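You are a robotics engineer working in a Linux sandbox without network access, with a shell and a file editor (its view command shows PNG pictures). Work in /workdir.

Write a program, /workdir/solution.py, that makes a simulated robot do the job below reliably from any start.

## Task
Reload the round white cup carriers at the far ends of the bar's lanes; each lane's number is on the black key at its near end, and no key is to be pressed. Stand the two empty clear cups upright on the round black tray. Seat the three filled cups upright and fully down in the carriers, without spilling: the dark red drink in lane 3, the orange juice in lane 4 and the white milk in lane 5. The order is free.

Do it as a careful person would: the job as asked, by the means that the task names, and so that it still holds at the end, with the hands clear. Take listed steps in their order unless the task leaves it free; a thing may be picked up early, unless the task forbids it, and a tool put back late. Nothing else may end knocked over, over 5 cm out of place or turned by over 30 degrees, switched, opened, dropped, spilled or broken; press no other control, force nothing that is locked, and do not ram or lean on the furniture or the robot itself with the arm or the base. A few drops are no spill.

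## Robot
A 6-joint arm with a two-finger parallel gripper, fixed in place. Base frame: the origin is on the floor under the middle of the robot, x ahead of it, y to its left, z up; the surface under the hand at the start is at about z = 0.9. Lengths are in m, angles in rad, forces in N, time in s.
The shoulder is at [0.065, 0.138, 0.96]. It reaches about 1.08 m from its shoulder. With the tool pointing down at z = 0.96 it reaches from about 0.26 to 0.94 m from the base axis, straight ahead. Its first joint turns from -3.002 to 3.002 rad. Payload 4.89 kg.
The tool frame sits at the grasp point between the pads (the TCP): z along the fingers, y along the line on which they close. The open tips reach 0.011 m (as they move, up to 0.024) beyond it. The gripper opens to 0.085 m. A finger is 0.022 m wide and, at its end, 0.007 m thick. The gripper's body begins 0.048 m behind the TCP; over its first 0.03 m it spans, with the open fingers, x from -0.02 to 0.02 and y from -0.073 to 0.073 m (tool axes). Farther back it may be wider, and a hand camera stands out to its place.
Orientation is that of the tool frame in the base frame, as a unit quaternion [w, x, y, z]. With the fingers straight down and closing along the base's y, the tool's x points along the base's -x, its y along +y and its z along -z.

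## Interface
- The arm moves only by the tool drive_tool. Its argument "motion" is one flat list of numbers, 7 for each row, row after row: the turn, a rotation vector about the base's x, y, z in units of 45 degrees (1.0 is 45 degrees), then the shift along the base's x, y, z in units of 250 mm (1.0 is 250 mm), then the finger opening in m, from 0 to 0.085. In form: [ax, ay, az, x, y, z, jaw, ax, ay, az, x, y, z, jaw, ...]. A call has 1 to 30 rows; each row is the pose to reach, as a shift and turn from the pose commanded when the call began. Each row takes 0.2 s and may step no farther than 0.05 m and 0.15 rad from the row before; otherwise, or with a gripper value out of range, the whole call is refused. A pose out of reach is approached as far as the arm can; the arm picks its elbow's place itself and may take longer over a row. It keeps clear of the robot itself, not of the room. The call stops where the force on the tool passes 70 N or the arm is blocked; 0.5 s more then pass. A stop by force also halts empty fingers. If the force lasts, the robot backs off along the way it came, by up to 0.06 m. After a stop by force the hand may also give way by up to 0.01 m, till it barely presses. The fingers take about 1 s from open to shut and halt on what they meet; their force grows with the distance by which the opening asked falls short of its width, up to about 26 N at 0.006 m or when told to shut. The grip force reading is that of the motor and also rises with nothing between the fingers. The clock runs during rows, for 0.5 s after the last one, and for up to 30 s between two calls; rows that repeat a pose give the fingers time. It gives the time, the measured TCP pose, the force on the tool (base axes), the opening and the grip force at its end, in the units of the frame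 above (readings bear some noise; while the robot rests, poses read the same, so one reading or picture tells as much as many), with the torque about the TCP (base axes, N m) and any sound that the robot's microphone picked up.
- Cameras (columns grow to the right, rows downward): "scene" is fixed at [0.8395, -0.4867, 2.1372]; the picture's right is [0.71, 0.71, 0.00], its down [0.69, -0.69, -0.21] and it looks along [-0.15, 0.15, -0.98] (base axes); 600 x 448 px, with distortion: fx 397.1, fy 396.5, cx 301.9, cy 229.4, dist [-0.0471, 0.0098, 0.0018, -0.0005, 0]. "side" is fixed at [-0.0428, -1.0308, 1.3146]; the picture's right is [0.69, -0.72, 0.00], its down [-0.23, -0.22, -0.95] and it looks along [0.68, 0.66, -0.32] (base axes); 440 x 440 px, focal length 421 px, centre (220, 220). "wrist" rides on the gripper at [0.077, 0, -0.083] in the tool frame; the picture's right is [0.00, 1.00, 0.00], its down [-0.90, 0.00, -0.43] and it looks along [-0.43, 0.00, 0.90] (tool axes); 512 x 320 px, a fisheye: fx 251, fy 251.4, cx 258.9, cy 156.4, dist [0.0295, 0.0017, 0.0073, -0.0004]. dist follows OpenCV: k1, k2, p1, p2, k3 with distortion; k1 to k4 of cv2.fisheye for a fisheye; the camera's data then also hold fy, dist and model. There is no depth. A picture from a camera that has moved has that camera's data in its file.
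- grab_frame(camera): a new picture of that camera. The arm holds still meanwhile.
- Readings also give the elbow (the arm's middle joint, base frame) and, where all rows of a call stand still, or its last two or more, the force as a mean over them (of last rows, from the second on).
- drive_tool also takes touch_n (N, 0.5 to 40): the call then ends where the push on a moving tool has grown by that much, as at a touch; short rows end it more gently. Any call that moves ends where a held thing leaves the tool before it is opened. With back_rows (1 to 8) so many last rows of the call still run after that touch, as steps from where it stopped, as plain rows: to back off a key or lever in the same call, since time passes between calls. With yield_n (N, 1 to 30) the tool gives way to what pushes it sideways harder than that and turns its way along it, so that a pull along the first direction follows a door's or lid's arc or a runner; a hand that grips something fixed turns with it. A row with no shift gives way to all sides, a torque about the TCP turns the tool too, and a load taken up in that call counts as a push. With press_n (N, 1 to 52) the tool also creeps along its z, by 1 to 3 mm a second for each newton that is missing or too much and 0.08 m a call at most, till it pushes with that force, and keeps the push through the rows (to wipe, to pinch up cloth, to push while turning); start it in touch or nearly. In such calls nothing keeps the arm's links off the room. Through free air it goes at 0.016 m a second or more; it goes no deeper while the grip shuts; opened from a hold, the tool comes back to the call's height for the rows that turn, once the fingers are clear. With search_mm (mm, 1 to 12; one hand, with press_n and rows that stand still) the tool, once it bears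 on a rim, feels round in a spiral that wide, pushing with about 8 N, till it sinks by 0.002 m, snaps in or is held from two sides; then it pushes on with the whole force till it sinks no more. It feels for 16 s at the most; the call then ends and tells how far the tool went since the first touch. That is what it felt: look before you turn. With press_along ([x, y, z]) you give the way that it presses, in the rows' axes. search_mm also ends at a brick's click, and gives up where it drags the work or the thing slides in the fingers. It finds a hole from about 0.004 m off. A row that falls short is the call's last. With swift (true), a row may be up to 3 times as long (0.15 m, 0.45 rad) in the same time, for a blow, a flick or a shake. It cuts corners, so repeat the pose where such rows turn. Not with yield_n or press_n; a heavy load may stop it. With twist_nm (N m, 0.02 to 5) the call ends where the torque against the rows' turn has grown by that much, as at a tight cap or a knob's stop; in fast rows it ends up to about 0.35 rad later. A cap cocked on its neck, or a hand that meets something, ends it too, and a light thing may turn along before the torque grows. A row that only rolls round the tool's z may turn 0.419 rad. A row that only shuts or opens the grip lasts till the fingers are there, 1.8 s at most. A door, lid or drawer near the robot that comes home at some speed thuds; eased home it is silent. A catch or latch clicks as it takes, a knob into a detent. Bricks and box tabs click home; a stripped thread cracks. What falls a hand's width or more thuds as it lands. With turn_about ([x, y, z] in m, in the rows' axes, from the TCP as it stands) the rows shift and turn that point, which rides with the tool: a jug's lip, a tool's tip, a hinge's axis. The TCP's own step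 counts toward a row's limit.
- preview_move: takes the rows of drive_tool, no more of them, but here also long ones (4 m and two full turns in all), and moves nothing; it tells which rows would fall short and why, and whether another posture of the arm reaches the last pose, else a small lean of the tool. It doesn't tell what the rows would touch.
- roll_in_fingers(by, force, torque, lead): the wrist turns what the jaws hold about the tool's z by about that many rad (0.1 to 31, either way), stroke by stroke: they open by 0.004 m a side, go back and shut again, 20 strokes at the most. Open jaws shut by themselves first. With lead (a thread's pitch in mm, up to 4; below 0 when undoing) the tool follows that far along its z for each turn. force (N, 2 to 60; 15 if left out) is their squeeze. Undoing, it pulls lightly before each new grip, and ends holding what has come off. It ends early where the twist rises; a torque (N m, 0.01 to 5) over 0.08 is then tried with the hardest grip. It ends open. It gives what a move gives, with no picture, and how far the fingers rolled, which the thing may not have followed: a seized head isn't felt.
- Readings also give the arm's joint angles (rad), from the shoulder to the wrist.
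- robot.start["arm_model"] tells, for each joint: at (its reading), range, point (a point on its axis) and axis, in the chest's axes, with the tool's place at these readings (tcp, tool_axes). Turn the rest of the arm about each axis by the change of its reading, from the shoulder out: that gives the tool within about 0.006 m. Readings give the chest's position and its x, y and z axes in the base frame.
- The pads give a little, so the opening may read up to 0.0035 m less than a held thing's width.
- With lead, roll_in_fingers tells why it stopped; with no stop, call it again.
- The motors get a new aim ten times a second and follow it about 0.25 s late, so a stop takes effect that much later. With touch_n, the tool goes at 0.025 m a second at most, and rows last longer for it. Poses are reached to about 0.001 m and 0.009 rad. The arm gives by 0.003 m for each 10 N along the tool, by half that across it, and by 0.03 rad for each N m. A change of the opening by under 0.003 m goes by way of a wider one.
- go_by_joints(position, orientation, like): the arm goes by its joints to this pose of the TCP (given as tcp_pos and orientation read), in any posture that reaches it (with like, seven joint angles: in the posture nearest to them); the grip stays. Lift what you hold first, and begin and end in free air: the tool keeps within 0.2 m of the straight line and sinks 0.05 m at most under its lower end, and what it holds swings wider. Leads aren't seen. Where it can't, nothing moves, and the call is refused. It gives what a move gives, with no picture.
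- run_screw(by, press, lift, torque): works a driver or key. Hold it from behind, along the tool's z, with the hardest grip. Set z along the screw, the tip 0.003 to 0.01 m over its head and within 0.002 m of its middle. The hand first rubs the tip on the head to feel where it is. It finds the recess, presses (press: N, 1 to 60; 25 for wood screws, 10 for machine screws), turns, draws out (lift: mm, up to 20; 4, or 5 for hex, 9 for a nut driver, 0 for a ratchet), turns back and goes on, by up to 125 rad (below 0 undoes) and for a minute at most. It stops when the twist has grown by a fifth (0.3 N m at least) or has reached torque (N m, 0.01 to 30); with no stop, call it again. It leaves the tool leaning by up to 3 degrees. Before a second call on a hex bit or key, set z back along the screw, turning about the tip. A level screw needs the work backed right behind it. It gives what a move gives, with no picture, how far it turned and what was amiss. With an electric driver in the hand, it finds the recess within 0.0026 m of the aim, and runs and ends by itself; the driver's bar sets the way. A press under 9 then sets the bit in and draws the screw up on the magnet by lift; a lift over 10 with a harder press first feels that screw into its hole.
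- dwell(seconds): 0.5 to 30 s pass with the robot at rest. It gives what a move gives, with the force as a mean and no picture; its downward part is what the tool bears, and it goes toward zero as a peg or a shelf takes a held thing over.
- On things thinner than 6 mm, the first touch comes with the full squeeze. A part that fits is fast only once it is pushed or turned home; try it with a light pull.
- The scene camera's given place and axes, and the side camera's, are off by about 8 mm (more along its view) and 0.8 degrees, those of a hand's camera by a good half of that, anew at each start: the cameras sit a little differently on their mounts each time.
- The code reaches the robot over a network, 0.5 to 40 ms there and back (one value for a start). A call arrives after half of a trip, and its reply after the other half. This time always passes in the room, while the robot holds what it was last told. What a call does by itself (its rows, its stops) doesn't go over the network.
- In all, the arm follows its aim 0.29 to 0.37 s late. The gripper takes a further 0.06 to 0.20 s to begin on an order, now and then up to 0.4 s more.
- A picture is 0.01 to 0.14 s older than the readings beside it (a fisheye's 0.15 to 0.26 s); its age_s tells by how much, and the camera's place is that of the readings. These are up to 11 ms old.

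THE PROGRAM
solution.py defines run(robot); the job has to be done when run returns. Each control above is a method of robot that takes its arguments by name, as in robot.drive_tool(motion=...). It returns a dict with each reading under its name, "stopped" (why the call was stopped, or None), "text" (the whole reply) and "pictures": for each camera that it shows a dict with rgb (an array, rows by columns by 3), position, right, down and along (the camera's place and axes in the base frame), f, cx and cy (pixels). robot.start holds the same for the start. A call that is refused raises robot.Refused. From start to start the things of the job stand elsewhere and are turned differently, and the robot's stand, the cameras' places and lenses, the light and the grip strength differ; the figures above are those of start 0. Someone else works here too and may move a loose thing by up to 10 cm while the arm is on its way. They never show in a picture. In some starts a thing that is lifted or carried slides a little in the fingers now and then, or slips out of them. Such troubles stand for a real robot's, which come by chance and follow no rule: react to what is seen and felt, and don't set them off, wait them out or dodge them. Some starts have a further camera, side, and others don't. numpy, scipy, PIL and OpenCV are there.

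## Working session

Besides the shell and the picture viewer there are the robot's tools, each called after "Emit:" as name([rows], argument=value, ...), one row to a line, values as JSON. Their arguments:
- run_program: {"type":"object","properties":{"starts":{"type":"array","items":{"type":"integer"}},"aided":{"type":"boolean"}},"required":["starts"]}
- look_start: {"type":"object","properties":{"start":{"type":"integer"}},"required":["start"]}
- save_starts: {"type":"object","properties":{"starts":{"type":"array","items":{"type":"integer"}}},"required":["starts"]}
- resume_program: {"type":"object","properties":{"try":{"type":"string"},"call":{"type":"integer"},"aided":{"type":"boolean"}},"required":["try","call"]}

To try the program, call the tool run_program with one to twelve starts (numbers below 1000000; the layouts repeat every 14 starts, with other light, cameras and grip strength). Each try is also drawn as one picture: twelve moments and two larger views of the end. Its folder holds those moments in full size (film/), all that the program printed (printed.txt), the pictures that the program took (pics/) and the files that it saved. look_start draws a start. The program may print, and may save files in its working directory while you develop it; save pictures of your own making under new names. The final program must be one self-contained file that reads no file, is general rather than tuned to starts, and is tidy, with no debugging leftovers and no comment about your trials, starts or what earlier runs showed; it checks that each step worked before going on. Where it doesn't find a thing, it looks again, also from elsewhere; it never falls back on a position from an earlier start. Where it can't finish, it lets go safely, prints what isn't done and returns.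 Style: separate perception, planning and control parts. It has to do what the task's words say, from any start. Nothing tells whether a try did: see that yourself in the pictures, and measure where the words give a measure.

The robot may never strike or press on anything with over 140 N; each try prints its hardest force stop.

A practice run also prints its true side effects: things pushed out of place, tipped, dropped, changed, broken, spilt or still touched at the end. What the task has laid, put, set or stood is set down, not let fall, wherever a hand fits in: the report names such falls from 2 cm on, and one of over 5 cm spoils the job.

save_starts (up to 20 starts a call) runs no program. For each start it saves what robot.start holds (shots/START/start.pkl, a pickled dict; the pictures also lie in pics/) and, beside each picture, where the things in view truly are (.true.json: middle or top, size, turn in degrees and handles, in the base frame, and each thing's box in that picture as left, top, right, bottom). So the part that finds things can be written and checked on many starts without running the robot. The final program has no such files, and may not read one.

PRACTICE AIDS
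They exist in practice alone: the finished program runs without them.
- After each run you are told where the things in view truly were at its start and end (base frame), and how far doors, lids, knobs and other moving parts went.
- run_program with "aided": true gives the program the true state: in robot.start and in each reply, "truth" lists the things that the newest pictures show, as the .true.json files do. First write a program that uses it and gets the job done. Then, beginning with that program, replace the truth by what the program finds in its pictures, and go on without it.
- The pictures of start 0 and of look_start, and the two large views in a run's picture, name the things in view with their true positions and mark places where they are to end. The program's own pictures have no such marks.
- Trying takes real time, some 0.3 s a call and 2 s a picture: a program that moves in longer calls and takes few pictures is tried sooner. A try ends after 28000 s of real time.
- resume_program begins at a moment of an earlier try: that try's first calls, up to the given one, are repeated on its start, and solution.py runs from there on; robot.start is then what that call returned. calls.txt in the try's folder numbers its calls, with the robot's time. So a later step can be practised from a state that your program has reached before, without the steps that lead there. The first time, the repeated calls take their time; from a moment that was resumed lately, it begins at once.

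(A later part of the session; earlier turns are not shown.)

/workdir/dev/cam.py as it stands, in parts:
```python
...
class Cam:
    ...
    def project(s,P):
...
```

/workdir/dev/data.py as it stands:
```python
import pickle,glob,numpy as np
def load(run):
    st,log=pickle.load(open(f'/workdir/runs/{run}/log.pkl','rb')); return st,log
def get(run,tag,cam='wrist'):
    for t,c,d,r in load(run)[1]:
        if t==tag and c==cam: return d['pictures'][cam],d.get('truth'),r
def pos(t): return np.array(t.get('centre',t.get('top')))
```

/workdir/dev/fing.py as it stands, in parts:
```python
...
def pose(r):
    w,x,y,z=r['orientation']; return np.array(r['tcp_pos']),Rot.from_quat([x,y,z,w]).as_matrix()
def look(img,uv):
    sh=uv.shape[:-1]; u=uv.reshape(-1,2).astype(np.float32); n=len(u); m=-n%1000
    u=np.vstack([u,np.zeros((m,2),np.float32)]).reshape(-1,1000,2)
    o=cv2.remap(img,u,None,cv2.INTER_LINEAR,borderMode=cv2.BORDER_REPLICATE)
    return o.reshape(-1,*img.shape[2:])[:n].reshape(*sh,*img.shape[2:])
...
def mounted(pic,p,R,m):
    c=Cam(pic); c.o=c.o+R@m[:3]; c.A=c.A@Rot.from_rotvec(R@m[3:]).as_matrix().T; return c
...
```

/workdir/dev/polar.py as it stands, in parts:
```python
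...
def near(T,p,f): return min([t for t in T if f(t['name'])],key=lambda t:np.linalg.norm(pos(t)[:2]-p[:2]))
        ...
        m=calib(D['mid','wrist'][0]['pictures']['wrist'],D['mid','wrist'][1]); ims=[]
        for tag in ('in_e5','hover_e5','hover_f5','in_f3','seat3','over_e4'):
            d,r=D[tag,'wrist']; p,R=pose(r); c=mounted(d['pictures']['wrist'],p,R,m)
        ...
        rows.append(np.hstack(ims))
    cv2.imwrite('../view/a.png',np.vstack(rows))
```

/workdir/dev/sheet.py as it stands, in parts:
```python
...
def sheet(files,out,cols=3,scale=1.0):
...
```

View /workdir/start0/pics/000_scene.png

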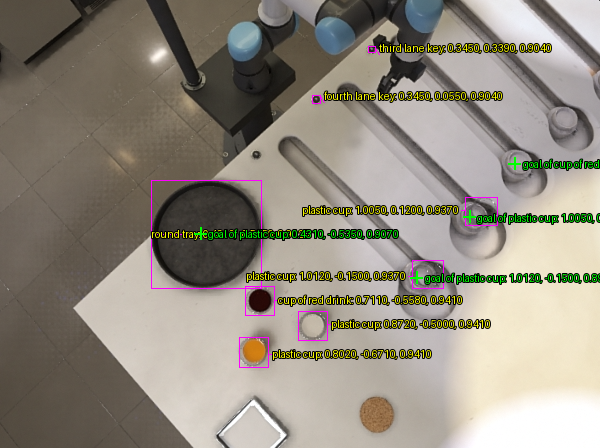

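```bash
cd /workdir; ls runs/005_start1 runs/005_start1/pics | head -120; python3 - <<'E'
import pickle
st=pickle.load(open('shots/0/start.pkl','rb'))
print({k:(v if k not in('pictures','text') else '...') for k,v in st.items()})
print({k:{a:(b if a!='rgb' else b.shape) for a,b in v.items()} for k,v in st['pictures'].items()})
E
cat shots/0/pics/*scene.true.json | head -c 5000
```

```text
runs/005_start1:
calls.txt
film
film.png
log.pkl
more.txt
pics
printed.txt
solution.py

runs/005_start1/pics:
000_scene.json
000_scene.png
000_side.json
000_side.png
000_wrist.json
000_wrist.png
004_scene.json
004_scene.png
005_wrist.json
005_wrist.png
007_wrist.json
007_wrist.png
010_wrist.json
010_wrist.png
014_wrist.json
014_wrist.png
016_wrist.json
016_wrist.png
020_wrist.json
020_wrist.png
022_wrist.json
022_wrist.png
026_wrist.json
026_wrist.png
029_wrist.json
029_wrist.png
032_wrist.json
032_wrist.png
034_wrist.json
034_wrist.png
036_wrist.json
036_wrist.png
040_wrist.json
040_wrist.png
041_scene.json
041_scene.png
046_wrist.json
046_wrist.png
047_scene.json
047_scene.png
052_wrist.json
052_wrist.png
055_wrist.json
055_wrist.png
061_wrist.json
061_wrist.png
063_wrist.json
063_wrist.png
066_wrist.json
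066_wrist.png
068_wrist.json
068_wrist.png
072_wrist.json
072_wrist.png
073_scene.json
073_scene.png
078_wrist.json
078_wrist.png
079_scene.json
079_scene.png
084_wrist.json
084_wrist.png
087_wrist.json
087_wrist.png
093_wrist.json
093_wrist.png
095_wrist.json
095_wrist.png
100_wrist.json
100_wrist.png
102_wrist.json
102_wrist.png
107_wrist.json
107_wrist.png
109_wrist.json
109_wrist.png
110_scene.json
110_scene.png
115_wrist.json
115_wrist.png
117_wrist.json
117_wrist.png
119_wrist.json
119_wrist.png
121_wrist.json
121_wrist.png
125_wrist.json
125_wrist.png
130_wrist.json
130_wrist.png
134_wrist.json
134_wrist.png
138_wrist.json
138_wrist.png
143_wrist.json
143_wrist.png
145_wrist.json
145_wrist.png
147_wrist.json
147_wrist.png
149_wrist.json
149_wrist.png
153_wrist.json
153_wrist.png
158_wrist.json
158_wrist.png
162_wrist.json
162_wrist.png
165_wrist.json
{'stopped': None, 'text': '...', 'time': 0.0, 'tcp_pos': [0.577, 0.1151, 1.1881], 'orientation': [0.0, 0.0, 1.0, 0.0], 'force': [0.3, 0.5, 0.1], 'wrist_torque': [0.03, 0.02, 0.0], 'gripper_width': 0.0851, 'grip_force': 0.0, 'joint angles': [-0.037, 0.054, 0.0, 1.4, 1.454, 1.571, -0.037], 'elbow': [0.0819, 0.006, 1.3842], 'chest position': [0.0, -0.0, 0.9602], 'chest axes': [[1.0, -0.0002, 0.0], [0.0002, 1.0, 0.0], [0.0, 0.0, 1.0]], 'pictures': '...', 'arm_model': {'at': [-0.0363, 0.05428, 0.0, 1.3994, 1.45368, 1.5708, -0.03613], 'range': [[-2.96706, 2.96706], [-1.65806, 1.95477], [0.0, 0.0], [0.03491, 2.86234], [-1.15192, 4.76475], [-2.96706, 2.96706], [-3.05433, 3.05433]], 'point': [[0.06, 0.0, 0.0], [0.065, 0.1379, 0.0], [0.065, 0.1379, 0.0], [0.0833, 0.0062, 0.4244], [0.4724, -0.008, 0.4702], [0.477, 0.1189, 0.4702], [0.5769, 0.1153, 0.3702]], 'axis': [[0.0, 0.0, 1.0], [0.0363, 0.9993, 0.0], [0.0, 0.0, 0.0], [0.0363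, 0.9993, 0.0], [-0.0363, -0.9993, 0.0], [-0.9993, 0.0363, 0.0], [0.0, 0.0, -1.0]], 'slides': [False, False, False, False, False, False, False], 'tcp': [0.5769, 0.1153, 0.2281], 'tool_axes': [[-1.0, 0.0001, 0.0], [0.0001, 1.0, 0.0], [0.0, 0.0, -1.0]]}}
{'scene': {'position': array([ 0.8395, -0.4867,  2.1372]), 'right': array([0.7074, 0.7068, 0.    ]), 'down': array([ 0.6907, -0.6913, -0.2123]), 'along': array([-0.1501,  0.1502, -0.9772]), 'f': 397.1, 'cx': 301.9, 'cy': 229.4, 'fy': 396.5, 'dist': array([-0.0471,  0.0098,  0.0018, -0.0005,  0.    ]), 'model': 'radial', 'age_s': 0.032, 'rgb': (448, 600, 3)}, 'wrist': {'position': array([0.5009, 0.1145, 1.2713]), 'right': array([-0.0012,  1.    , -0.0016]), 'down': array([0.9027, 0.0018, 0.4304]), 'along': array([ 4.304e-01, -9.000e-04, -9.027e-01]), 'f': 251.0, 'cx': 258.9, 'cy': 156.4, 'fy': 251.4, 'dist': array([ 0.0295,  0.0017,  0.0073, -0.0004]), 'model': 'fisheye', 'age_s': 0.235, 'rgb': (320, 512, 3)}, 'side': {'position': array([-0.0428, -1.0308,  1.3146]), 'right': array([ 0.6947, -0.7193,  0.    ]), 'down': array([-0.2303, -0.2225, -0.9473]), 'along': array([ 0.6814,  0.6581, -0.3202]), 'f': 421.0, 'cx': 220.0, 'cy': 220.0, 'age_s': 0.021, 'rgb': (440, 440, 3)}}
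{"time_s": 0.0, "things": [{"name": "plastic cup", "centre": [1.005, 0.12, 0.937], "size": [0.077, 0.075, 0.082], "yaw": -90.0, "tilt": 0, "foot_top_z": [0.895, 0.978], "box": [465, 197, 497, 225]}, {"name": "round tray", "centre": [0.431, -0.535, 0.912], "size": [0.35, 0.35, 0.024], "yaw": 89.0, "tilt": 0, "foot_top_z": [0.9, 0.924], "box": [151, 180, 261, 288]}, {"name": "plastic cup", "centre": [1.012, -0.15, 0.937], "size": [0.077, 0.075, 0.082], "yaw": -90.0, "tilt": 0, "foot_top_z": [0.895, 0.978], "box": [412, 260, 443, 288]}, {"name": "cup of red drink", "centre": [0.711, -0.558, 0.941], "size": [0.077, 0.075, 0.082], "yaw": -163.0, "tilt": 0, "foot_top_z": [0.9, 0.982], "box": [245, 286, 274, 315]}, {"name": "third lane cup seat", "top": [0.995, 0.376, 0.896], "size": [0.066, 0.066], "yaw": -90.0}, {"name": "plastic cup", "centre": [0.802, -0.671, 0.941], "size": [0.077, 0.075, 0.082], "yaw": -85.0, "tilt": 0, "foot_top_z": [0.9, 0.982], "box": [239, 337, 268, 367]}, {"name": "fourth lane cup seat", "top": [1.005, 0.12, 0.896], "size": [0.066, 0.066], "yaw": -90.0}, {"name": "plastic cup", "centre": [0.872, -0.5, 0.941], "size": [0.077, 0.075, 0.082], "yaw": 60.0, "tilt": 0, "foot_top_z": [0.9, 0.982], "box": [298, 311, 327, 340]}, {"name": "fifth lane cup seat", "top": [1.012, -0.15, 0.896], "size": [0.066, 0.066], "yaw": -90.0}, {"name": "fourth lane key", "centre": [0.345, 0.055, 0.904], "handles": [[0.345, 0.055, 0.907]], "moves": "slides", "axis": [0.0, 0.0, -1.0], "now": -0.0, "shut_open": [0.0, 0.003], "box": [312, 95, 320, 103]}, {"name": "third lane key", "centre": [0.345, 0.339, 0.904], "handles": [[0.345, 0.339, 0.907]], "moves": "slides", "axis": [0.0, 0.0, -1.0], "now": -0.0, "shut_open": [0.0, 0.003], "box": [368, 46, 375, 52]}]}
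```

```bash
cd /workdir; python3 - <<'E'
import sys; sys.path.insert(0,'dev')
from data import *; from sheet import sheet
import cv2
st,log=load('005_start1')
D={(t,c):d for t,c,d,r in log}
tags=['survey','keyfar4','key4','mid','far_e5','hover_e5','in_e5','over_e5','seatfar5','seat3','hover_f5','over_f5']
ims=[]
for t in tags:
    im=D[t,'wrist']['pictures']['wrist']['rgb'][:,:,::-1].copy(); cv2.putText(im,t,(5,15),0,.5,(0,160,0),1); ims.append(im)
sheet(ims,'view/a.png',3,1.0)
E
```

```text
(no output)
```

View /workdir/view/a.png

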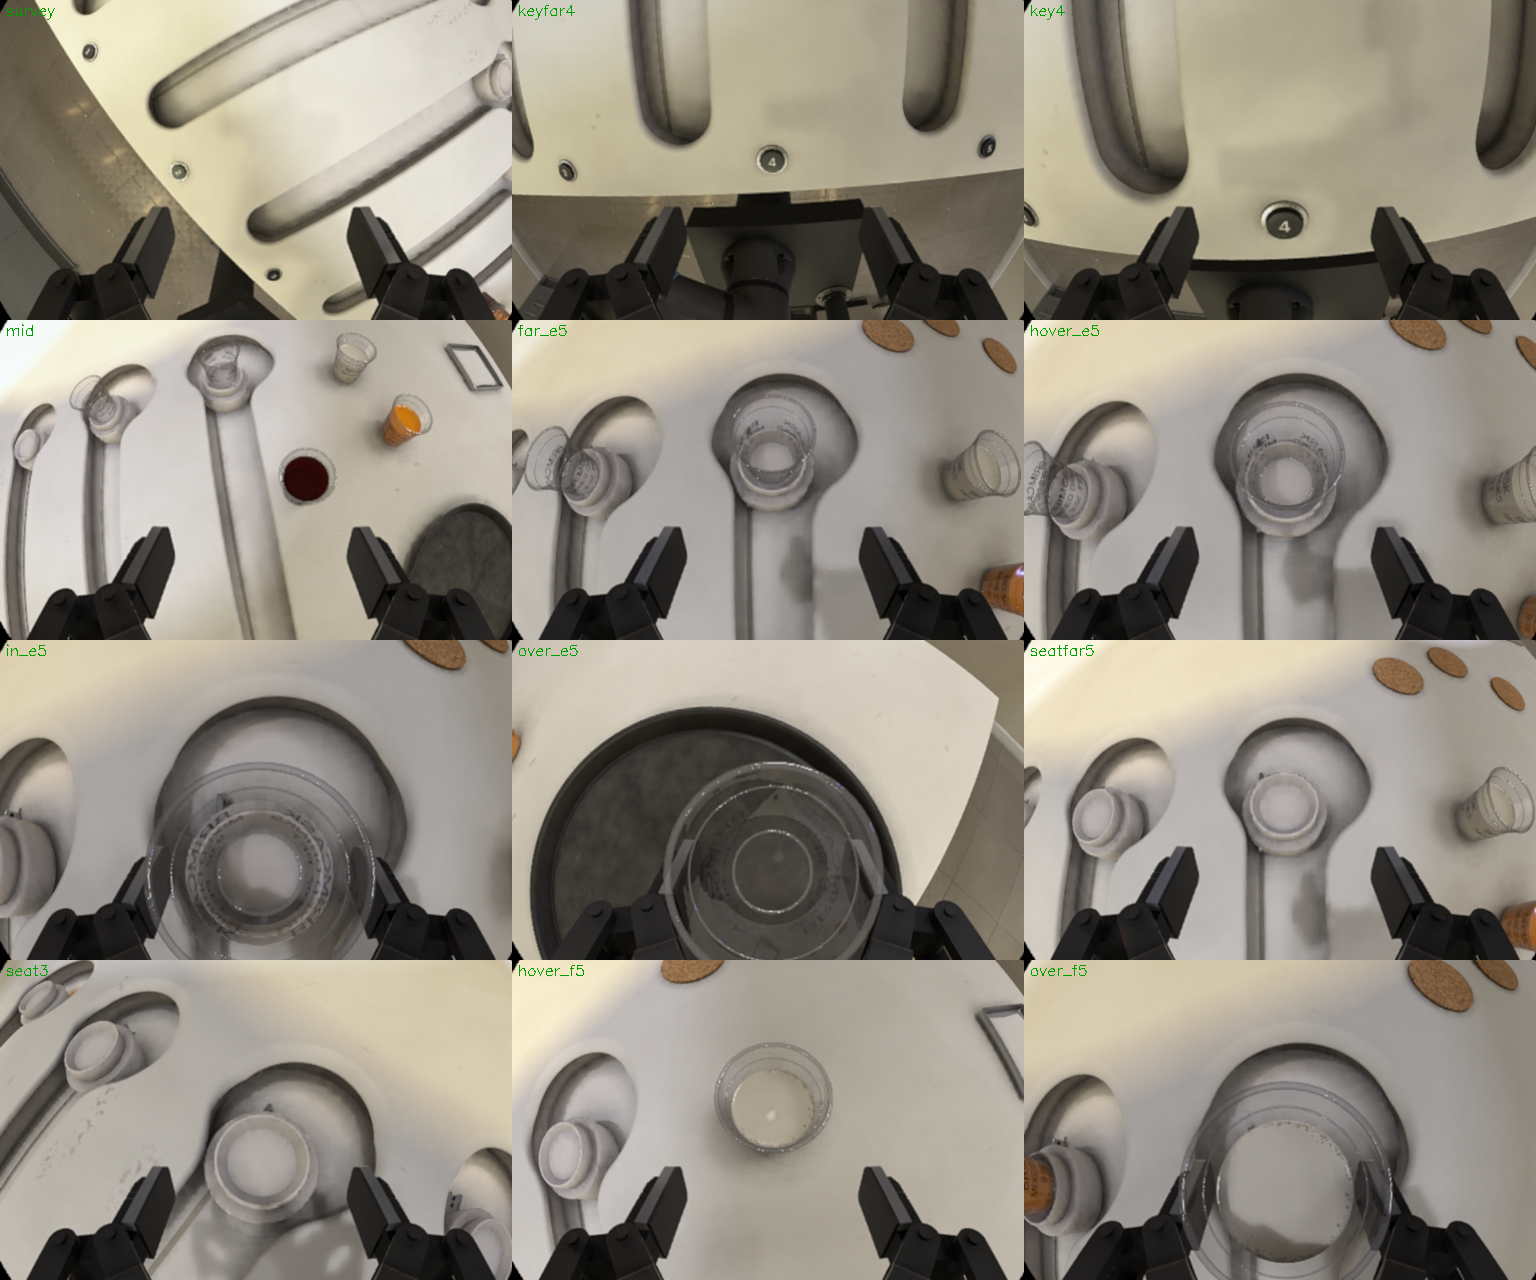

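```bash
cd /workdir; mkdir -p src; cat > src/a_base.py <<'E'
"""Reload the bar's cup carriers: empty cups go on the tray, each drink into its lane.

Parts: geometry, perception (pictures to things), planning (reach, clearance, places),
control (the hand's moves) and the job that ties them together.
"""
import itertools
from dataclasses import dataclass, field, replace

import cv2
import numpy as np
from scipy.optimize import least_squares
from scipy.spatial.transform import Rotation

rad = np.radians
UP = np.array([0.0, 0.0, 1.0])

LANE_OF = {"red drink": 3, "orange juice": 4, "milk": 5}
COUNTER_Z = 0.9


# ------------------------------------------------------------------ geometry

def unit(v):
    return v / (np.linalg.norm(v, axis=-1, keepdims=True) + 1e-12)


def heading(angle):
    return np.stack([np.cos(angle), np.sin(angle), np.zeros_like(angle)], -1)


def gap(a, b):
    """Level distance between points."""
    return np.linalg.norm((np.asarray(a) - b)[..., :2], axis=-1)


def at_height(p, z):
    return np.array([p[0], p[1], z])


def spokes(axis, count):
    """Unit vectors that go round an axis (or round each of several)."""
    first = unit(np.cross(axis, [0.31, 0.62, 0.45]))
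    second = np.cross(axis, first)
    turn = np.arange(count)[:, None] * 2 * np.pi / count
    return first[..., None, :] * np.cos(turn) + second[..., None, :] * np.sin(turn)


@dataclass(frozen=True)
class Pose:
    """A tool pose. Pointing down, the camera's side faces the azimuth; tilt swings the
    fingers toward the azimuth and lean swings them across it."""
    p: np.ndarray
    azimuth: float
    tilt: float
    lean: float = 0.0

    @property
    def axes(self):
        turn = Rotation.from_euler("ZXY", [self.azimuth, self.lean, -self.tilt])
        return turn.as_matrix() * [1, -1, -1]

    def shifted(self, shift):
        return replace(self, p=self.p + shift)

    def backed(self, distance):
        return self.shifted(-distance * self.axes[:, 2])

    @staticmethod
    def from_reading(reading):
        w, x, y, z = reading["orientation"]
        axes = Rotation.from_quat([x, y, z, w]).as_matrix() * [1, -1, -1]
        azimuth, lean, pitch = Rotation.from_matrix(axes).as_euler("ZXY")
        return Pose(np.array(reading["tcp_pos"], float), azimuth, -pitch, lean)
E
cat > dev/survey_exp.py <<'E'

import pickle
AX=np.array([.06,0,0])
def bearing(p): return np.arctan2(p[1],p[0]-.06)
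class H:
    def __init__(s,r): s.r=r; s.d=r.start; s.log=[]
    def go(s,t):
        a=Pose.from_reading(s.d); q1=s.d['joint angles'][0]; a=replace(a,azimuth=q1+(a.azimuth-q1)%(2*np.pi))
        def at(f):
            b=bearing(a.p)+f*(bearing(t.p)-bearing(a.p)); r=(1-f)*gap(a.p,AX)+f*gap(t.p,AX)
            return Pose(at_height(AX+r*heading(b),a.p[2]+f*(t.p[2]-a.p[2])),a.azimuth+f*(t.azimuth-a.azimuth),a.tilt+f*(t.tilt-a.tilt))
        L=sum(np.linalg.norm(at(f+.1).p-at(f).p) for f in np.arange(0,1,.1)); n=max(1,L/.04,np.hypot(t.azimuth-a.azimuth,t.tilt-a.tilt)/.11); legs=int(np.ceil(n/24))
        for i in range(legs):
            m=int(np.ceil(n/legs)); v=np.convolve(np.ones(m),np.ones(3)); fs=np.cumsum(v)/v.sum(); c=Pose.from_reading(s.d)
            rows=[np.r_[Rotation.from_matrix(x.axes@c.axes.T).as_rotvec()/(np.pi/4),(x.p-c.p)/.25,.085] for x in [at((i+f)/legs) for f in fs]]; rows+=rows[-1:]*2
            s.d=s.r.drive_tool(motion=[float(v) for v in np.ravel(rows)])
            if s.d['stopped'] or 'leant' in s.d['text'] or 'reach' in s.d['text']: print(s.d['text'])
    def pic(s,tag): s.log.append((tag,'wrist',s.r.grab_frame(camera='wrist'),s.d))
def run(robot):
    h=H(robot)
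    for i,(r,b,t,z) in enumerate([(.42,40,20,1.2),(.72,30,42,1.17),(.72,8,42,1.17),(.72,-17,42,1.17),(.72,-42,42,1.17),(.42,-38,20,1.2),(.42,0,20,1.2)]):
        h.go(Pose(at_height(AX+r*heading(rad(b)),z),rad(b),rad(t))); h.pic(f's{i}')
    print(h.d['time'])
    pickle.dump((robot.start,h.log),open('log.pkl','wb'))
E
cat src/a_base.py dev/survey_exp.py > solution.py
python3 - <<'E'
import json,glob,numpy as np
for s in range(14):
    T={}
    for f in glob.glob(f'/workdir/shots/{s}/pics/*.true.json'):
        for t in json.load(open(f))['things']: T[t['name'],tuple(t.get('centre',t.get('top')))]=1
    print(s,' '.join(f"{n.split()[0] if 'cup of' not in n else 'red'}{'K' if 'key' in n else ''}({p[0]:.2f},{p[1]:.2f})" for n,p in sorted(T) if ('seat' not in n or 'third' in n) and abs(p[2]-.937)>.001 and ('key' not in n or 'fourth' in n)))
E
for s in 4 8 11; do echo == $s; cat runs/005_start$s/printed.txt | cut -c1-170; done
```

```text
0 red(0.71,-0.56) fourthK(0.34,0.06) plastic(0.80,-0.67) plastic(0.87,-0.50) round(0.43,-0.54) third(0.99,0.38)
1 red(0.75,-0.34) fourthK(0.34,-0.04) plastic(0.82,-0.56) plastic(0.97,-0.51) round(0.47,-0.64) third(0.99,0.28)
2 red(0.69,-0.45) fourthK(0.34,0.06) plastic(0.75,-0.60) plastic(0.97,-0.48) round(0.45,-0.57) third(0.99,0.38)
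3 red(0.58,-0.27) fourthK(0.34,0.15) plastic(0.88,-0.52) plastic(0.92,-0.30) round(0.46,-0.62) third(0.99,0.48)
4 red(0.55,-0.28) fourthK(0.34,0.15) plastic(0.91,-0.53) plastic(0.94,-0.41) round(0.49,-0.57) third(0.99,0.48)
5 red(0.99,-0.38) plastic(0.78,-0.58) plastic(0.86,-0.38) round(0.46,-0.65) third(0.99,0.48)
6 red(0.90,-0.47) plastic(0.73,-0.50) plastic(0.88,-0.33) round(0.44,-0.43) third(0.99,0.48)
7 red(0.75,-0.42) fourthK(0.34,-0.04) plastic(0.77,-0.69) plastic(0.94,-0.48) round(0.47,-0.56) third(0.99,0.28)
8 red(0.56,-0.46) fourthK(0.34,0.01) plastic(0.86,-0.54) plastic(0.95,-0.43) round(0.46,-0.82) third(0.99,0.33)
9 red(0.81,-0.27) fourthK(0.29,0.20) plastic(0.73,-0.44) plastic(0.94,-0.36) round(0.46,-0.23) third(0.94,0.53)
10 red(0.88,-0.29) plastic(0.83,-0.59) plastic(0.88,-0.44) round(0.52,-0.77) third(0.99,0.48)
11 red(0.75,-0.18) fourthK(0.34,0.15) plastic(0.85,-0.48) plastic(0.94,-0.30) round(0.47,-0.35) third(0.99,0.48)
12 red(0.80,-0.28) fourthK(0.34,0.15) plastic(0.93,-0.44) plastic(0.98,-0.30) round(0.44,-0.43) third(0.99,0.48)
13 red(0.69,-0.40) fourthK(0.34,0.15) plastic(0.77,-0.56) plastic(0.98,-0.39) round(0.44,-0.56) third(0.99,0.48)
== 4
   STOP 57.8 stopped in row 26: the held thing left the tool; the commanded pose is now the measured one [0.4566, -0.6385, 1.0664] 0.0664 0.1
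   over_e5 57.8 [  76.    18.9 -129.4] tilt 83 w 0.0664 0.1 z [0.88, 0.994]
  LOST {'name': 'plastic cup', 'centre': [0.523, -0.68, 0.937], 'size': [0.077, 0.075, 0.082], 'yaw': -177.0, 'tilt': 83, 'foot_top_z': [0.88, 0.994]}
   over_e4 91.9 [  6.2  -0.3 -16.5] tilt 2 w 0.0691 7.0 z [0.947, 1.032]
   down_e4 97.5 [  7.5  -0.2 -15.1] tilt 0 w 0.0691 6.9 z [0.906, 0.989]
e4 [ 2.  1. 38.] 0
f3 [ 1.  1. 41.] 0
   over_f5 201.5 [  6.1   0.2 -18.2] tilt 8 w 0.0691 8.2 z [0.927, 1.023]
   down_f5 206.8 [  5.7   0.5 -16.7] tilt 9 w 0.0681 7.7 z [0.894, 0.991]
f5 [ 2. -1. 41.] 0
   over_f4 240.8 [  5.4   0.7 -18.6] tilt 3 w 0.0694 10.8 z [0.932, 1.018]
   down_f4 246.3 [  5.3  -0.5 -18.8] tilt 3 w 0.0694 10.8 z [0.894, 0.981]
f4 [ 0. -1. 41.] 0
== 8
e5 [ 1. -1. 38.] 0
   over_e4 105.0 [  3.5   0.2 -17.8] tilt 2 w 0.07 7.8 z [0.944, 1.029]
   down_e4 110.5 [  5.3  -0.6 -14.9] tilt 0 w 0.0697 6.8 z [0.908, 0.99]
e4 [ 0. -1. 38.] 0
   over_f3 174.9 [ -1.   -0.2 -17.9] tilt 9 w 0.0705 10.6 z [0.927, 1.025]
   down_f3 180.0 [ -1.2   0.9 -17. ] tilt 10 w 0.0704 10.2 z [0.894, 0.994]
f3 [ 1.  1. 46.] 12
   over_f4 213.8 [  5.    0.5 -17.9] tilt 3 w 0.0699 7.8 z [0.931, 1.019]
   down_f4 219.2 [  7.   -0.5 -17.1] tilt 0 w 0.0699 7.1 z [0.897, 0.98]
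f4 [ 1.  0. 41.] 0
   over_f5 248.2 [  4.9   0.1 -17.8] tilt 7 w 0.0695 7.0 z [0.93, 1.024]
   down_f5 253.6 [  5.1   0.  -15.6] tilt 6 w 0.0695 6.0 z [0.895, 0.988]
f5 [ 0.  0. 43.] 6
== 11
   over_e5 55.6 [  6.5  -0.4 -16.5] tilt 2 w 0.07 5.6 z [0.946, 1.032]
   down_e5 61.2 [  7.    0.5 -11.8] tilt 0 w 0.0691 4.2 z [0.909, 0.992]
e5 [-0.  1. 38.] 0
   over_e4 94.5 [  5.   -0.4 -16.5] tilt 2 w 0.0704 5.9 z [0.945, 1.032]
   down_e4 100.1 [  6.6  -0.5 -13.6] tilt 0 w 0.0704 4.9 z [0.907, 0.99]
e4 [ 1.  0. 38.] 0
f3 [ 0.  1. 41.] 0
   over_f4 198.6 [  1.6  -0.9 -25.7] tilt 4 w 0.0713 11.2 z [0.924, 1.012]
   down_f4 203.6 [  1.2  -1.6 -25.1] tilt 4 w 0.0713 11.0 z [0.895, 0.983]
f4 [-1. -2. 41.] 0
f5 [-1.  0. 41.] 0
```

Emit:
run_program(starts=[0,1,2,3,4,5,6], aided=true)

```text
start 0: the program ran to its end; ended at 24 s after 14 calls; force stops 0; side effects: none; picture: runs/010_start0/film.png
truly, at the start (base frame, m): plastic cup middle [1.005, 0.12, 0.937], turned -90.0 degrees; round tray middle [0.431, -0.535, 0.912], turned 89.0 degrees; plastic cup middle [1.012, -0.15, 0.937], turned -90.0 degrees; cup of red drink middle [0.711, -0.558, 0.941], turned -163.0 degrees; third lane cup seat top [0.995, 0.376, 0.896], turned -90.0 degrees; plastic cup middle [0.802, -0.671, 0.941], turned -85.0 degrees; fourth lane cup seat top [1.005, 0.12, 0.896], turned -90.0 degrees; plastic cup middle [0.872, -0.5, 0.941], turned 60.0 degrees; fifth lane cup seat top [1.012, -0.15, 0.896], turned -90.0 degrees; fourth lane key middle [0.345, 0.055, 0.904], slid to -0.0 (shut 0.0, open 0.003); third lane key middle [0.345, 0.339, 0.904], slid to -0.0 (shut 0.0, open 0.003)
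truly, at the end (base frame, m): plastic cup middle [1.005, 0.12, 0.937], turned -90.0 degrees; round tray middle [0.431, -0.535, 0.912], turned 89.0 degrees; plastic cup middle [1.012, -0.15, 0.937], turned -90.0 degrees; cup of red drink middle [0.711, -0.558, 0.941], turned -163.0 degrees; third lane cup seat top [0.995, 0.376, 0.896], turned -90.0 degrees; plastic cup middle [0.802, -0.671, 0.941], turned -85.0 degrees; fourth lane cup seat top [1.005, 0.12, 0.896], turned -90.0 degrees; plastic cup middle [0.872, -0.5, 0.941], turned 60.0 degrees; fifth lane cup seat top [1.012, -0.15, 0.896], turned -90.0 degrees; fourth lane key middle [0.345, 0.055, 0.904], slid to -0.0 (shut 0.0, open 0.003); fifth lane key middle [0.345, -0.235, 0.904], slid to -0.0 (shut 0.0, open 0.003)
truly, parts that move: fourth lane key slides from 0 (shut) to 3 (open) mm: -0 at the start, -0 to -0 on the way, -0 at the end; third lane key slides from 0 (shut) to 3 (open) mm: -0 at the start, -0 to -0 on the way, -0 at the end; third cup carrier slides from 0 (shut) to 591 (open) mm: 0 at the start, 0 to 0 on the way, 0 at the end; fourth cup carrier slides from 0 (shut) to 599 (open) mm: 0 at the start, 0 to 0 on the way, 0 at the end; fifth cup carrier slides from 0 (shut) to 605 (open) mm: 0 at the start, 0 to 0 on the way, 0 at the end; fifth lane key slides from 0 (shut) to 3 (open) mm: -0 at the start, -0 to -0 on the way, -0 at the end
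24.5

start 1: the program ran to its end; ended at 25 s after 14 calls; force stops 0; side effects: none; picture: runs/010_start1/film.png
truly, at the start (base frame, m): plastic cup middle [1.005, 0.02, 0.937], turned -90.0 degrees; round tray middle [0.465, -0.635, 0.912], turned 87.0 degrees; plastic cup middle [1.012, -0.25, 0.937], turned -90.0 degrees; cup of red drink middle [0.75, -0.339, 0.941], turned -90.0 degrees; third lane cup seat top [0.995, 0.276, 0.896], turned -90.0 degrees; plastic cup middle [0.816, -0.556, 0.941], turned -67.0 degrees; fourth lane cup seat top [1.005, 0.02, 0.896], turned -90.0 degrees; plastic cup middle [0.973, -0.509, 0.941], turned -158.0 degrees; fifth lane cup seat top [1.012, -0.25, 0.896], turned -90.0 degrees; fourth lane key middle [0.345, -0.045, 0.904], slid to -0.0 (shut 0.0, open 0.003)
truly, at the end (base frame, m): plastic cup middle [1.005, 0.02, 0.937], turned -90.0 degrees; round tray middle [0.465, -0.635, 0.912], turned 87.0 degrees; plastic cup middle [1.012, -0.25, 0.937], turned -90.0 degrees; cup of red drink middle [0.75, -0.339, 0.941], turned -90.0 degrees; third lane cup seat top [0.995, 0.276, 0.896], turned -90.0 degrees; plastic cup middle [0.816, -0.556, 0.941], turned -67.0 degrees; fourth lane cup seat top [1.005, 0.02, 0.896], turned -90.0 degrees; plastic cup middle [0.973, -0.509, 0.941], turned -158.0 degrees; fifth lane cup seat top [1.012, -0.25, 0.896], turned -90.0 degrees; fourth lane key middle [0.345, -0.045, 0.904], slid to -0.0 (shut 0.0, open 0.003); third lane key middle [0.345, 0.239, 0.904], slid to -0.0 (shut 0.0, open 0.003)
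truly, parts that move: fourth lane key slides from 0 (shut) to 3 (open) mm: -0 at the start, -0 to -0 on the way, -0 at the end; third lane key slides from 0 (shut) to 3 (open) mm: -0 at the start, -0 to -0 on the way, -0 at the end; second lane key slides from 0 (shut) to 3 (open) mm: -0 at the start, -0 to -0 on the way, -0 at the end; third cup carrier slides from 0 (shut) to 591 (open) mm: 0 at the start, 0 to 0 on the way, 0 at the end; fourth cup carrier slides from 0 (shut) to 599 (open) mm: 0 at the start, 0 to 0 on the way, 0 at the end; fifth cup carrier slides from 0 (shut) to 605 (open) mm: 0 at the start, 0 to 0 on the way, 0 at the end; fifth lane key slides from 0 (shut) to 3 (open) mm: -0 at the start, -0 to -0 on the way, -0 at the end
24.6

start 2: the program ran to its end; ended at 25 s after 14 calls; force stops 0; side effects: none; picture: runs/010_start2/film.png
truly, at the start (base frame, m): plastic cup middle [1.005, 0.12, 0.937], turned -90.0 degrees; round tray middle [0.45, -0.57, 0.912], turned -90.0 degrees; plastic cup middle [1.012, -0.15, 0.937], turned -90.0 degrees; cup of red drink middle [0.69, -0.445, 0.941], turned 104.0 degrees; third lane cup seat top [0.995, 0.376, 0.896], turned -90.0 degrees; plastic cup middle [0.748, -0.599, 0.941], turned 41.0 degrees; fourth lane cup seat top [1.005, 0.12, 0.896], turned -90.0 degrees; plastic cup middle [0.969, -0.48, 0.941], turned -46.0 degrees; fifth lane cup seat top [1.012, -0.15, 0.896], turned -90.0 degrees; fourth lane key middle [0.345, 0.055, 0.904], slid to -0.0 (shut 0.0, open 0.003); third lane key middle [0.345, 0.339, 0.904], slid to -0.0 (shut 0.0, open 0.003)
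truly, at the end (base frame, m): plastic cup middle [1.005, 0.12, 0.937], turned -90.0 degrees; round tray middle [0.45, -0.57, 0.912], turned -90.0 degrees; plastic cup middle [1.012, -0.15, 0.937], turned -90.0 degrees; cup of red drink middle [0.69, -0.445, 0.941], turned 104.0 degrees; third lane cup seat top [0.995, 0.376, 0.896], turned -90.0 degrees; plastic cup middle [0.748, -0.599, 0.941], turned 41.0 degrees; fourth lane cup seat top [1.005, 0.12, 0.896], turned -90.0 degrees; plastic cup middle [0.969, -0.48, 0.941], turned -46.0 degrees; fifth lane cup seat top [1.012, -0.15, 0.896], turned -90.0 degrees; fourth lane key middle [0.345, 0.055, 0.904], slid to -0.0 (shut 0.0, open 0.003); fifth lane key middle [0.345, -0.235, 0.904], slid to -0.0 (shut 0.0, open 0.003)
truly, parts that move: fourth lane key slides from 0 (shut) to 3 (open) mm: -0 at the start, -0 to -0 on the way, -0 at the end; third lane key slides from 0 (shut) to 3 (open) mm: -0 at the start, -0 to -0 on the way, -0 at the end; third cup carrier slides from 0 (shut) to 591 (open) mm: 0 at the start, 0 to 0 on the way, 0 at the end; fourth cup carrier slides from 0 (shut) to 599 (open) mm: 0 at the start, 0 to 0 on the way, 0 at the end; fifth cup carrier slides from 0 (shut) to 605 (open) mm: 0 at the start, 0 to 0 on the way, 0 at the end; fifth lane key slides from 0 (shut) to 3 (open) mm: -0 at the start, -0 to -0 on the way, -0 at the end
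24.5

start 3: the program ran to its end; ended at 24 s after 14 calls; force stops 0; side effects: none; picture: runs/010_start3/film.png
truly, at the start (base frame, m): plastic cup middle [1.005, 0.22, 0.937], turned -90.0 degrees; round tray middle [0.462, -0.624, 0.912], turned -21.0 degrees; plastic cup middle [1.012, -0.05, 0.937], turned -90.0 degrees; cup of red drink middle [0.577, -0.27, 0.941], turned 102.0 degrees; third lane cup seat top [0.995, 0.476, 0.896], turned -90.0 degrees; plastic cup middle [0.883, -0.515, 0.941], turned -14.0 degrees; fourth lane cup seat top [1.005, 0.22, 0.896], turned -90.0 degrees; plastic cup middle [0.924, -0.304, 0.941], turned 158.0 degrees; fifth lane cup seat top [1.012, -0.05, 0.896], turned -90.0 degrees; fourth lane key middle [0.345, 0.155, 0.904], slid to -0.0 (shut 0.0, open 0.003); fifth lane key middle [0.345, -0.135, 0.904], slid to -0.0 (shut 0.0, open 0.003)
truly, at the end (base frame, m): plastic cup middle [1.005, 0.22, 0.937], turned -90.0 degrees; round tray middle [0.462, -0.624, 0.912], turned -21.0 degrees; plastic cup middle [1.012, -0.05, 0.937], turned -90.0 degrees; cup of red drink middle [0.577, -0.27, 0.941], turned 102.0 degrees; third lane cup seat top [0.995, 0.476, 0.896], turned -90.0 degrees; plastic cup middle [0.883, -0.515, 0.941], turned -14.0 degrees; fourth lane cup seat top [1.005, 0.22, 0.896], turned -90.0 degrees; plastic cup middle [0.924, -0.304, 0.941], turned 158.0 degrees; fifth lane cup seat top [1.012, -0.05, 0.896], turned -90.0 degrees; fifth lane key middle [0.345, -0.135, 0.904], slid to -0.0 (shut 0.0, open 0.003)
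truly, parts that move: fourth lane key slides from 0 (shut) to 3 (open) mm: -0 at the start, -0 to -0 on the way, -0 at the end; fifth lane key slides from 0 (shut) to 3 (open) mm: -0 at the start, -0 to -0 on the way, -0 at the end; third lane key slides from 0 (shut) to 3 (open) mm: -0 at the start, -0 to -0 on the way, -0 at the end; fourth cup carrier slides from 0 (shut) to 599 (open) mm: 0 at the start, 0 to 0 on the way, 0 at the end; fifth cup carrier slides from 0 (shut) to 605 (open) mm: 0 at the start, 0 to 0 on the way, 0 at the end
24.1

start 4: the program ran to its end; ended at 25 s after 14 calls; force stops 0; side effects: none; picture: runs/010_start4/film.png
truly, at the start (base frame, m): plastic cup middle [1.005, 0.22, 0.937], turned -90.0 degrees; round tray middle [0.49, -0.573, 0.912], turned 77.0 degrees; plastic cup middle [1.012, -0.05, 0.937], turned -90.0 degrees; cup of red drink middle [0.553, -0.277, 0.941], turned 33.0 degrees; third lane cup seat top [0.995, 0.476, 0.896], turned -90.0 degrees; plastic cup middle [0.912, -0.528, 0.941], turned 16.0 degrees; fourth lane cup seat top [1.005, 0.22, 0.896], turned -90.0 degrees; plastic cup middle [0.943, -0.409, 0.941], turned 14.0 degrees; fifth lane cup seat top [1.012, -0.05, 0.896], turned -90.0 degrees; fourth lane key middle [0.345, 0.155, 0.904], slid to -0.0 (shut 0.0, open 0.003); fifth lane key middle [0.345, -0.135, 0.904], slid to -0.0 (shut 0.0, open 0.003)
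truly, at the end (base frame, m): plastic cup middle [1.005, 0.22, 0.937], turned -90.0 degrees; round tray middle [0.49, -0.573, 0.912], turned 77.0 degrees; plastic cup middle [1.012, -0.05, 0.937], turned -90.0 degrees; cup of red drink middle [0.553, -0.277, 0.941], turned 33.0 degrees; third lane cup seat top [0.995, 0.476, 0.896], turned -90.0 degrees; plastic cup middle [0.912, -0.528, 0.941], turned 16.0 degrees; fourth lane cup seat top [1.005, 0.22, 0.896], turned -90.0 degrees; plastic cup middle [0.943, -0.409, 0.941], turned 14.0 degrees; fifth lane cup seat top [1.012, -0.05, 0.896], turned -90.0 degrees; fifth lane key middle [0.345, -0.135, 0.904], slid to -0.0 (shut 0.0, open 0.003); fourth lane key middle [0.345, 0.155, 0.904], slid to -0.0 (shut 0.0, open 0.003)
truly, parts that move: fourth lane key slides from 0 (shut) to 3 (open) mm: -0 at the start, -0 to -0 on the way, -0 at the end; fifth lane key slides from 0 (shut) to 3 (open) mm: -0 at the start, -0 to -0 on the way, -0 at the end; third lane key slides from 0 (shut) to 3 (open) mm: -0 at the start, -0 to -0 on the way, -0 at the end; third cup carrier slides from 0 (shut) to 591 (open) mm: 0 at the start, 0 to 0 on the way, 0 at the end; fourth cup carrier slides from 0 (shut) to 599 (open) mm: 0 at the start, 0 to 0 on the way, 0 at the end; fifth cup carrier slides from 0 (shut) to 605 (open) mm: 0 at the start, 0 to 0 on the way, 0 at the end
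24.8

start 5: the program ran to its end; ended at 24 s after 14 calls; force stops 0; side effects: none; picture: runs/010_start5/film.png
truly, at the start (base frame, m): plastic cup middle [1.005, 0.22, 0.937], turned -90.0 degrees; round tray middle [0.46, -0.654, 0.912], turned 71.0 degrees; plastic cup middle [1.012, -0.05, 0.937], turned -90.0 degrees; cup of red drink middle [0.988, -0.376, 0.941], turned -35.0 degrees; third lane cup seat top [0.995, 0.476, 0.896], turned -90.0 degrees; plastic cup middle [0.783, -0.582, 0.941], turned -129.0 degrees; fourth lane cup seat top [1.005, 0.22, 0.896], turned -90.0 degrees; plastic cup middle [0.862, -0.379, 0.941], turned 84.0 degrees; fifth lane cup seat top [1.012, -0.05, 0.896], turned -90.0 degrees; fifth lane key middle [0.345, -0.135, 0.904], slid to -0.0 (shut 0.0, open 0.003)
truly, at the end (base frame, m): plastic cup middle [1.005, 0.22, 0.937], turned -90.0 degrees; round tray middle [0.46, -0.654, 0.912], turned 71.0 degrees; plastic cup middle [1.012, -0.05, 0.937], turned -90.0 degrees; cup of red drink middle [0.988, -0.376, 0.941], turned -35.0 degrees; third lane cup seat top [0.995, 0.476, 0.896], turned -90.0 degrees; plastic cup middle [0.783, -0.582, 0.941], turned -129.0 degrees; fourth lane cup seat top [1.005, 0.22, 0.896], turned -90.0 degrees; plastic cup middle [0.862, -0.379, 0.941], turned 84.0 degrees; fifth lane cup seat top [1.012, -0.05, 0.896], turned -90.0 degrees; fifth lane key middle [0.345, -0.135, 0.904], slid to -0.0 (shut 0.0, open 0.003); fourth lane key middle [0.345, 0.155, 0.904], slid to -0.0 (shut 0.0, open 0.003)
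truly, parts that move: fifth lane key slides from 0 (shut) to 3 (open) mm: -0 at the start, -0 to -0 on the way, -0 at the end; fourth lane key slides from 0 (shut) to 3 (open) mm: -0 at the start, -0 to -0 on the way, -0 at the end; third lane key slides from 0 (shut) to 3 (open) mm: -0 at the start, -0 to -0 on the way, -0 at the end; fourth cup carrier slides from 0 (shut) to 599 (open) mm: 0 at the start, 0 to 0 on the way, 0 at the end; fifth cup carrier slides from 0 (shut) to 605 (open) mm: 0 at the start, 0 to 0 on the way, 0 at the end
23.9

start 6: the program ran to its end; ended at 24 s after 14 calls; force stops 0; side effects: none; picture: runs/010_start6/film.png
truly, at the start (base frame, m): plastic cup middle [1.005, 0.22, 0.937], turned -90.0 degrees; round tray middle [0.44, -0.435, 0.912], turned 173.0 degrees; plastic cup middle [1.012, -0.05, 0.937], turned -90.0 degrees; cup of red drink middle [0.904, -0.47, 0.941], turned -85.0 degrees; third lane cup seat top [0.995, 0.476, 0.896], turned -90.0 degrees; plastic cup middle [0.729, -0.497, 0.941], turned 135.0 degrees; fourth lane cup seat top [1.005, 0.22, 0.896], turned -90.0 degrees; plastic cup middle [0.879, -0.331, 0.941], turned 22.0 degrees; fifth lane cup seat top [1.012, -0.05, 0.896], turned -90.0 degrees; fifth lane key middle [0.345, -0.135, 0.904], slid to -0.0 (shut 0.0, open 0.003)
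truly, at the end (base frame, m): plastic cup middle [1.005, 0.22, 0.937], turned -90.0 degrees; round tray middle [0.44, -0.435, 0.912], turned 173.0 degrees; plastic cup middle [1.012, -0.05, 0.937], turned -90.0 degrees; cup of red drink middle [0.904, -0.47, 0.941], turned -85.0 degrees; third lane cup seat top [0.995, 0.476, 0.896], turned -90.0 degrees; plastic cup middle [0.729, -0.497, 0.941], turned 135.0 degrees; fourth lane cup seat top [1.005, 0.22, 0.896], turned -90.0 degrees; plastic cup middle [0.879, -0.331, 0.941], turned 22.0 degrees; fifth lane cup seat top [1.012, -0.05, 0.896], turned -90.0 degrees; fifth lane key middle [0.345, -0.135, 0.904], slid to -0.0 (shut 0.0, open 0.003); fourth lane key middle [0.345, 0.155, 0.904], slid to -0.0 (shut 0.0, open 0.003)
truly, parts that move: fifth lane key slides from 0 (shut) to 3 (open) mm: -0 at the start, -0 to -0 on the way, -0 at the end; fourth lane key slides from 0 (shut) to 3 (open) mm: -0 at the start, -0 to -0 on the way, -0 at the end; third lane key slides from 0 (shut) to 3 (open) mm: -0 at the start, -0 to -0 on the way, -0 at the end; third cup carrier slides from 0 (shut) to 591 (open) mm: 0 at the start, 0 to 0 on the way, 0 at the end; fourth cup carrier slides from 0 (shut) to 599 (open) mm: 0 at the start, 0 to 0 on the way, 0 at the end; fifth cup carrier slides from 0 (shut) to 605 (open) mm: 0 at the start, 0 to 0 on the way, 0 at the end
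24.2
```

```bash
cd /workdir; python3 - <<'E'
import sys; sys.path.insert(0,'dev')
from data import *; from sheet import sheet
import cv2
ims=[]
for run,tags in (('010_start0',range(7)),('010_start5',(1,2,3,4,5))):
    st,log=load(run)
    for i in tags:
        im=log[i][2]['pictures']['wrist']['rgb'][:,:,::-1].copy(); cv2.putText(im,f'{run} s{i}',(5,15),0,.5,(0,160,0),1); ims.append(im)
sheet(ims,'view/a.png',3,1.0)
E
```

```text
(no output)
```

View /workdir/view/a.png

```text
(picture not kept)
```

```bash
cd /workdir; ls src runs | tr '\n' ' '; python3 - <<'E'
import sys; sys.path.insert(0,'dev')
from data import *; from fing import *; from polar import near,iscup
import cv2,pickle
M=pickle.load(open('dev/mounts.pkl','rb'))
rows=[]
for run in ('005_start1','005_start10','005_start5'):
    st,log=load(run); D={(t,c):(d,r) for t,c,d,r in log}; ims=[]
    for tag in ('seatfar3','seat3','seat5','close_e4','in_f5'):
        d,r=D[tag,'wrist']; p,R=pose(r); c=mounted(d['pictures']['wrist'],p,R,M[run])
        if 'seat' in tag: ctr=pos(near(d['truth'],p,lambda n:'seat' in n)); z=.903
        else: ctr=pos(near(d['truth'],p,iscup)); z=ctr[2]+.0424
        X,Y=np.meshgrid(np.arange(.06,-.06,-.0004),np.arange(.06,-.06,-.0004),indexing='ij')
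        im=look(c.rgb,c.project(np.stack([ctr[0]+X,ctr[1]+Y,np.full_like(X,z)],-1)))[:,:,::-1].copy(); cv2.circle(im,(150,150),2,(0,0,255)); ims.append(im)
    rows.append(np.hstack(ims))
cv2.imwrite('view/a.png',np.vstack(rows))
E
```

```text
runs: 002_start0 003_start3 003_start7 003_start9 004_start3 004_start7 005_start1 005_start10 005_start11 005_start4 005_start5 005_start8 006_start4 006_start8 007_start4 008_start4 009_start4 010_start0 010_start1 010_start2 010_start3 010_start4 010_start5 010_start6  src: a_base.py 
```

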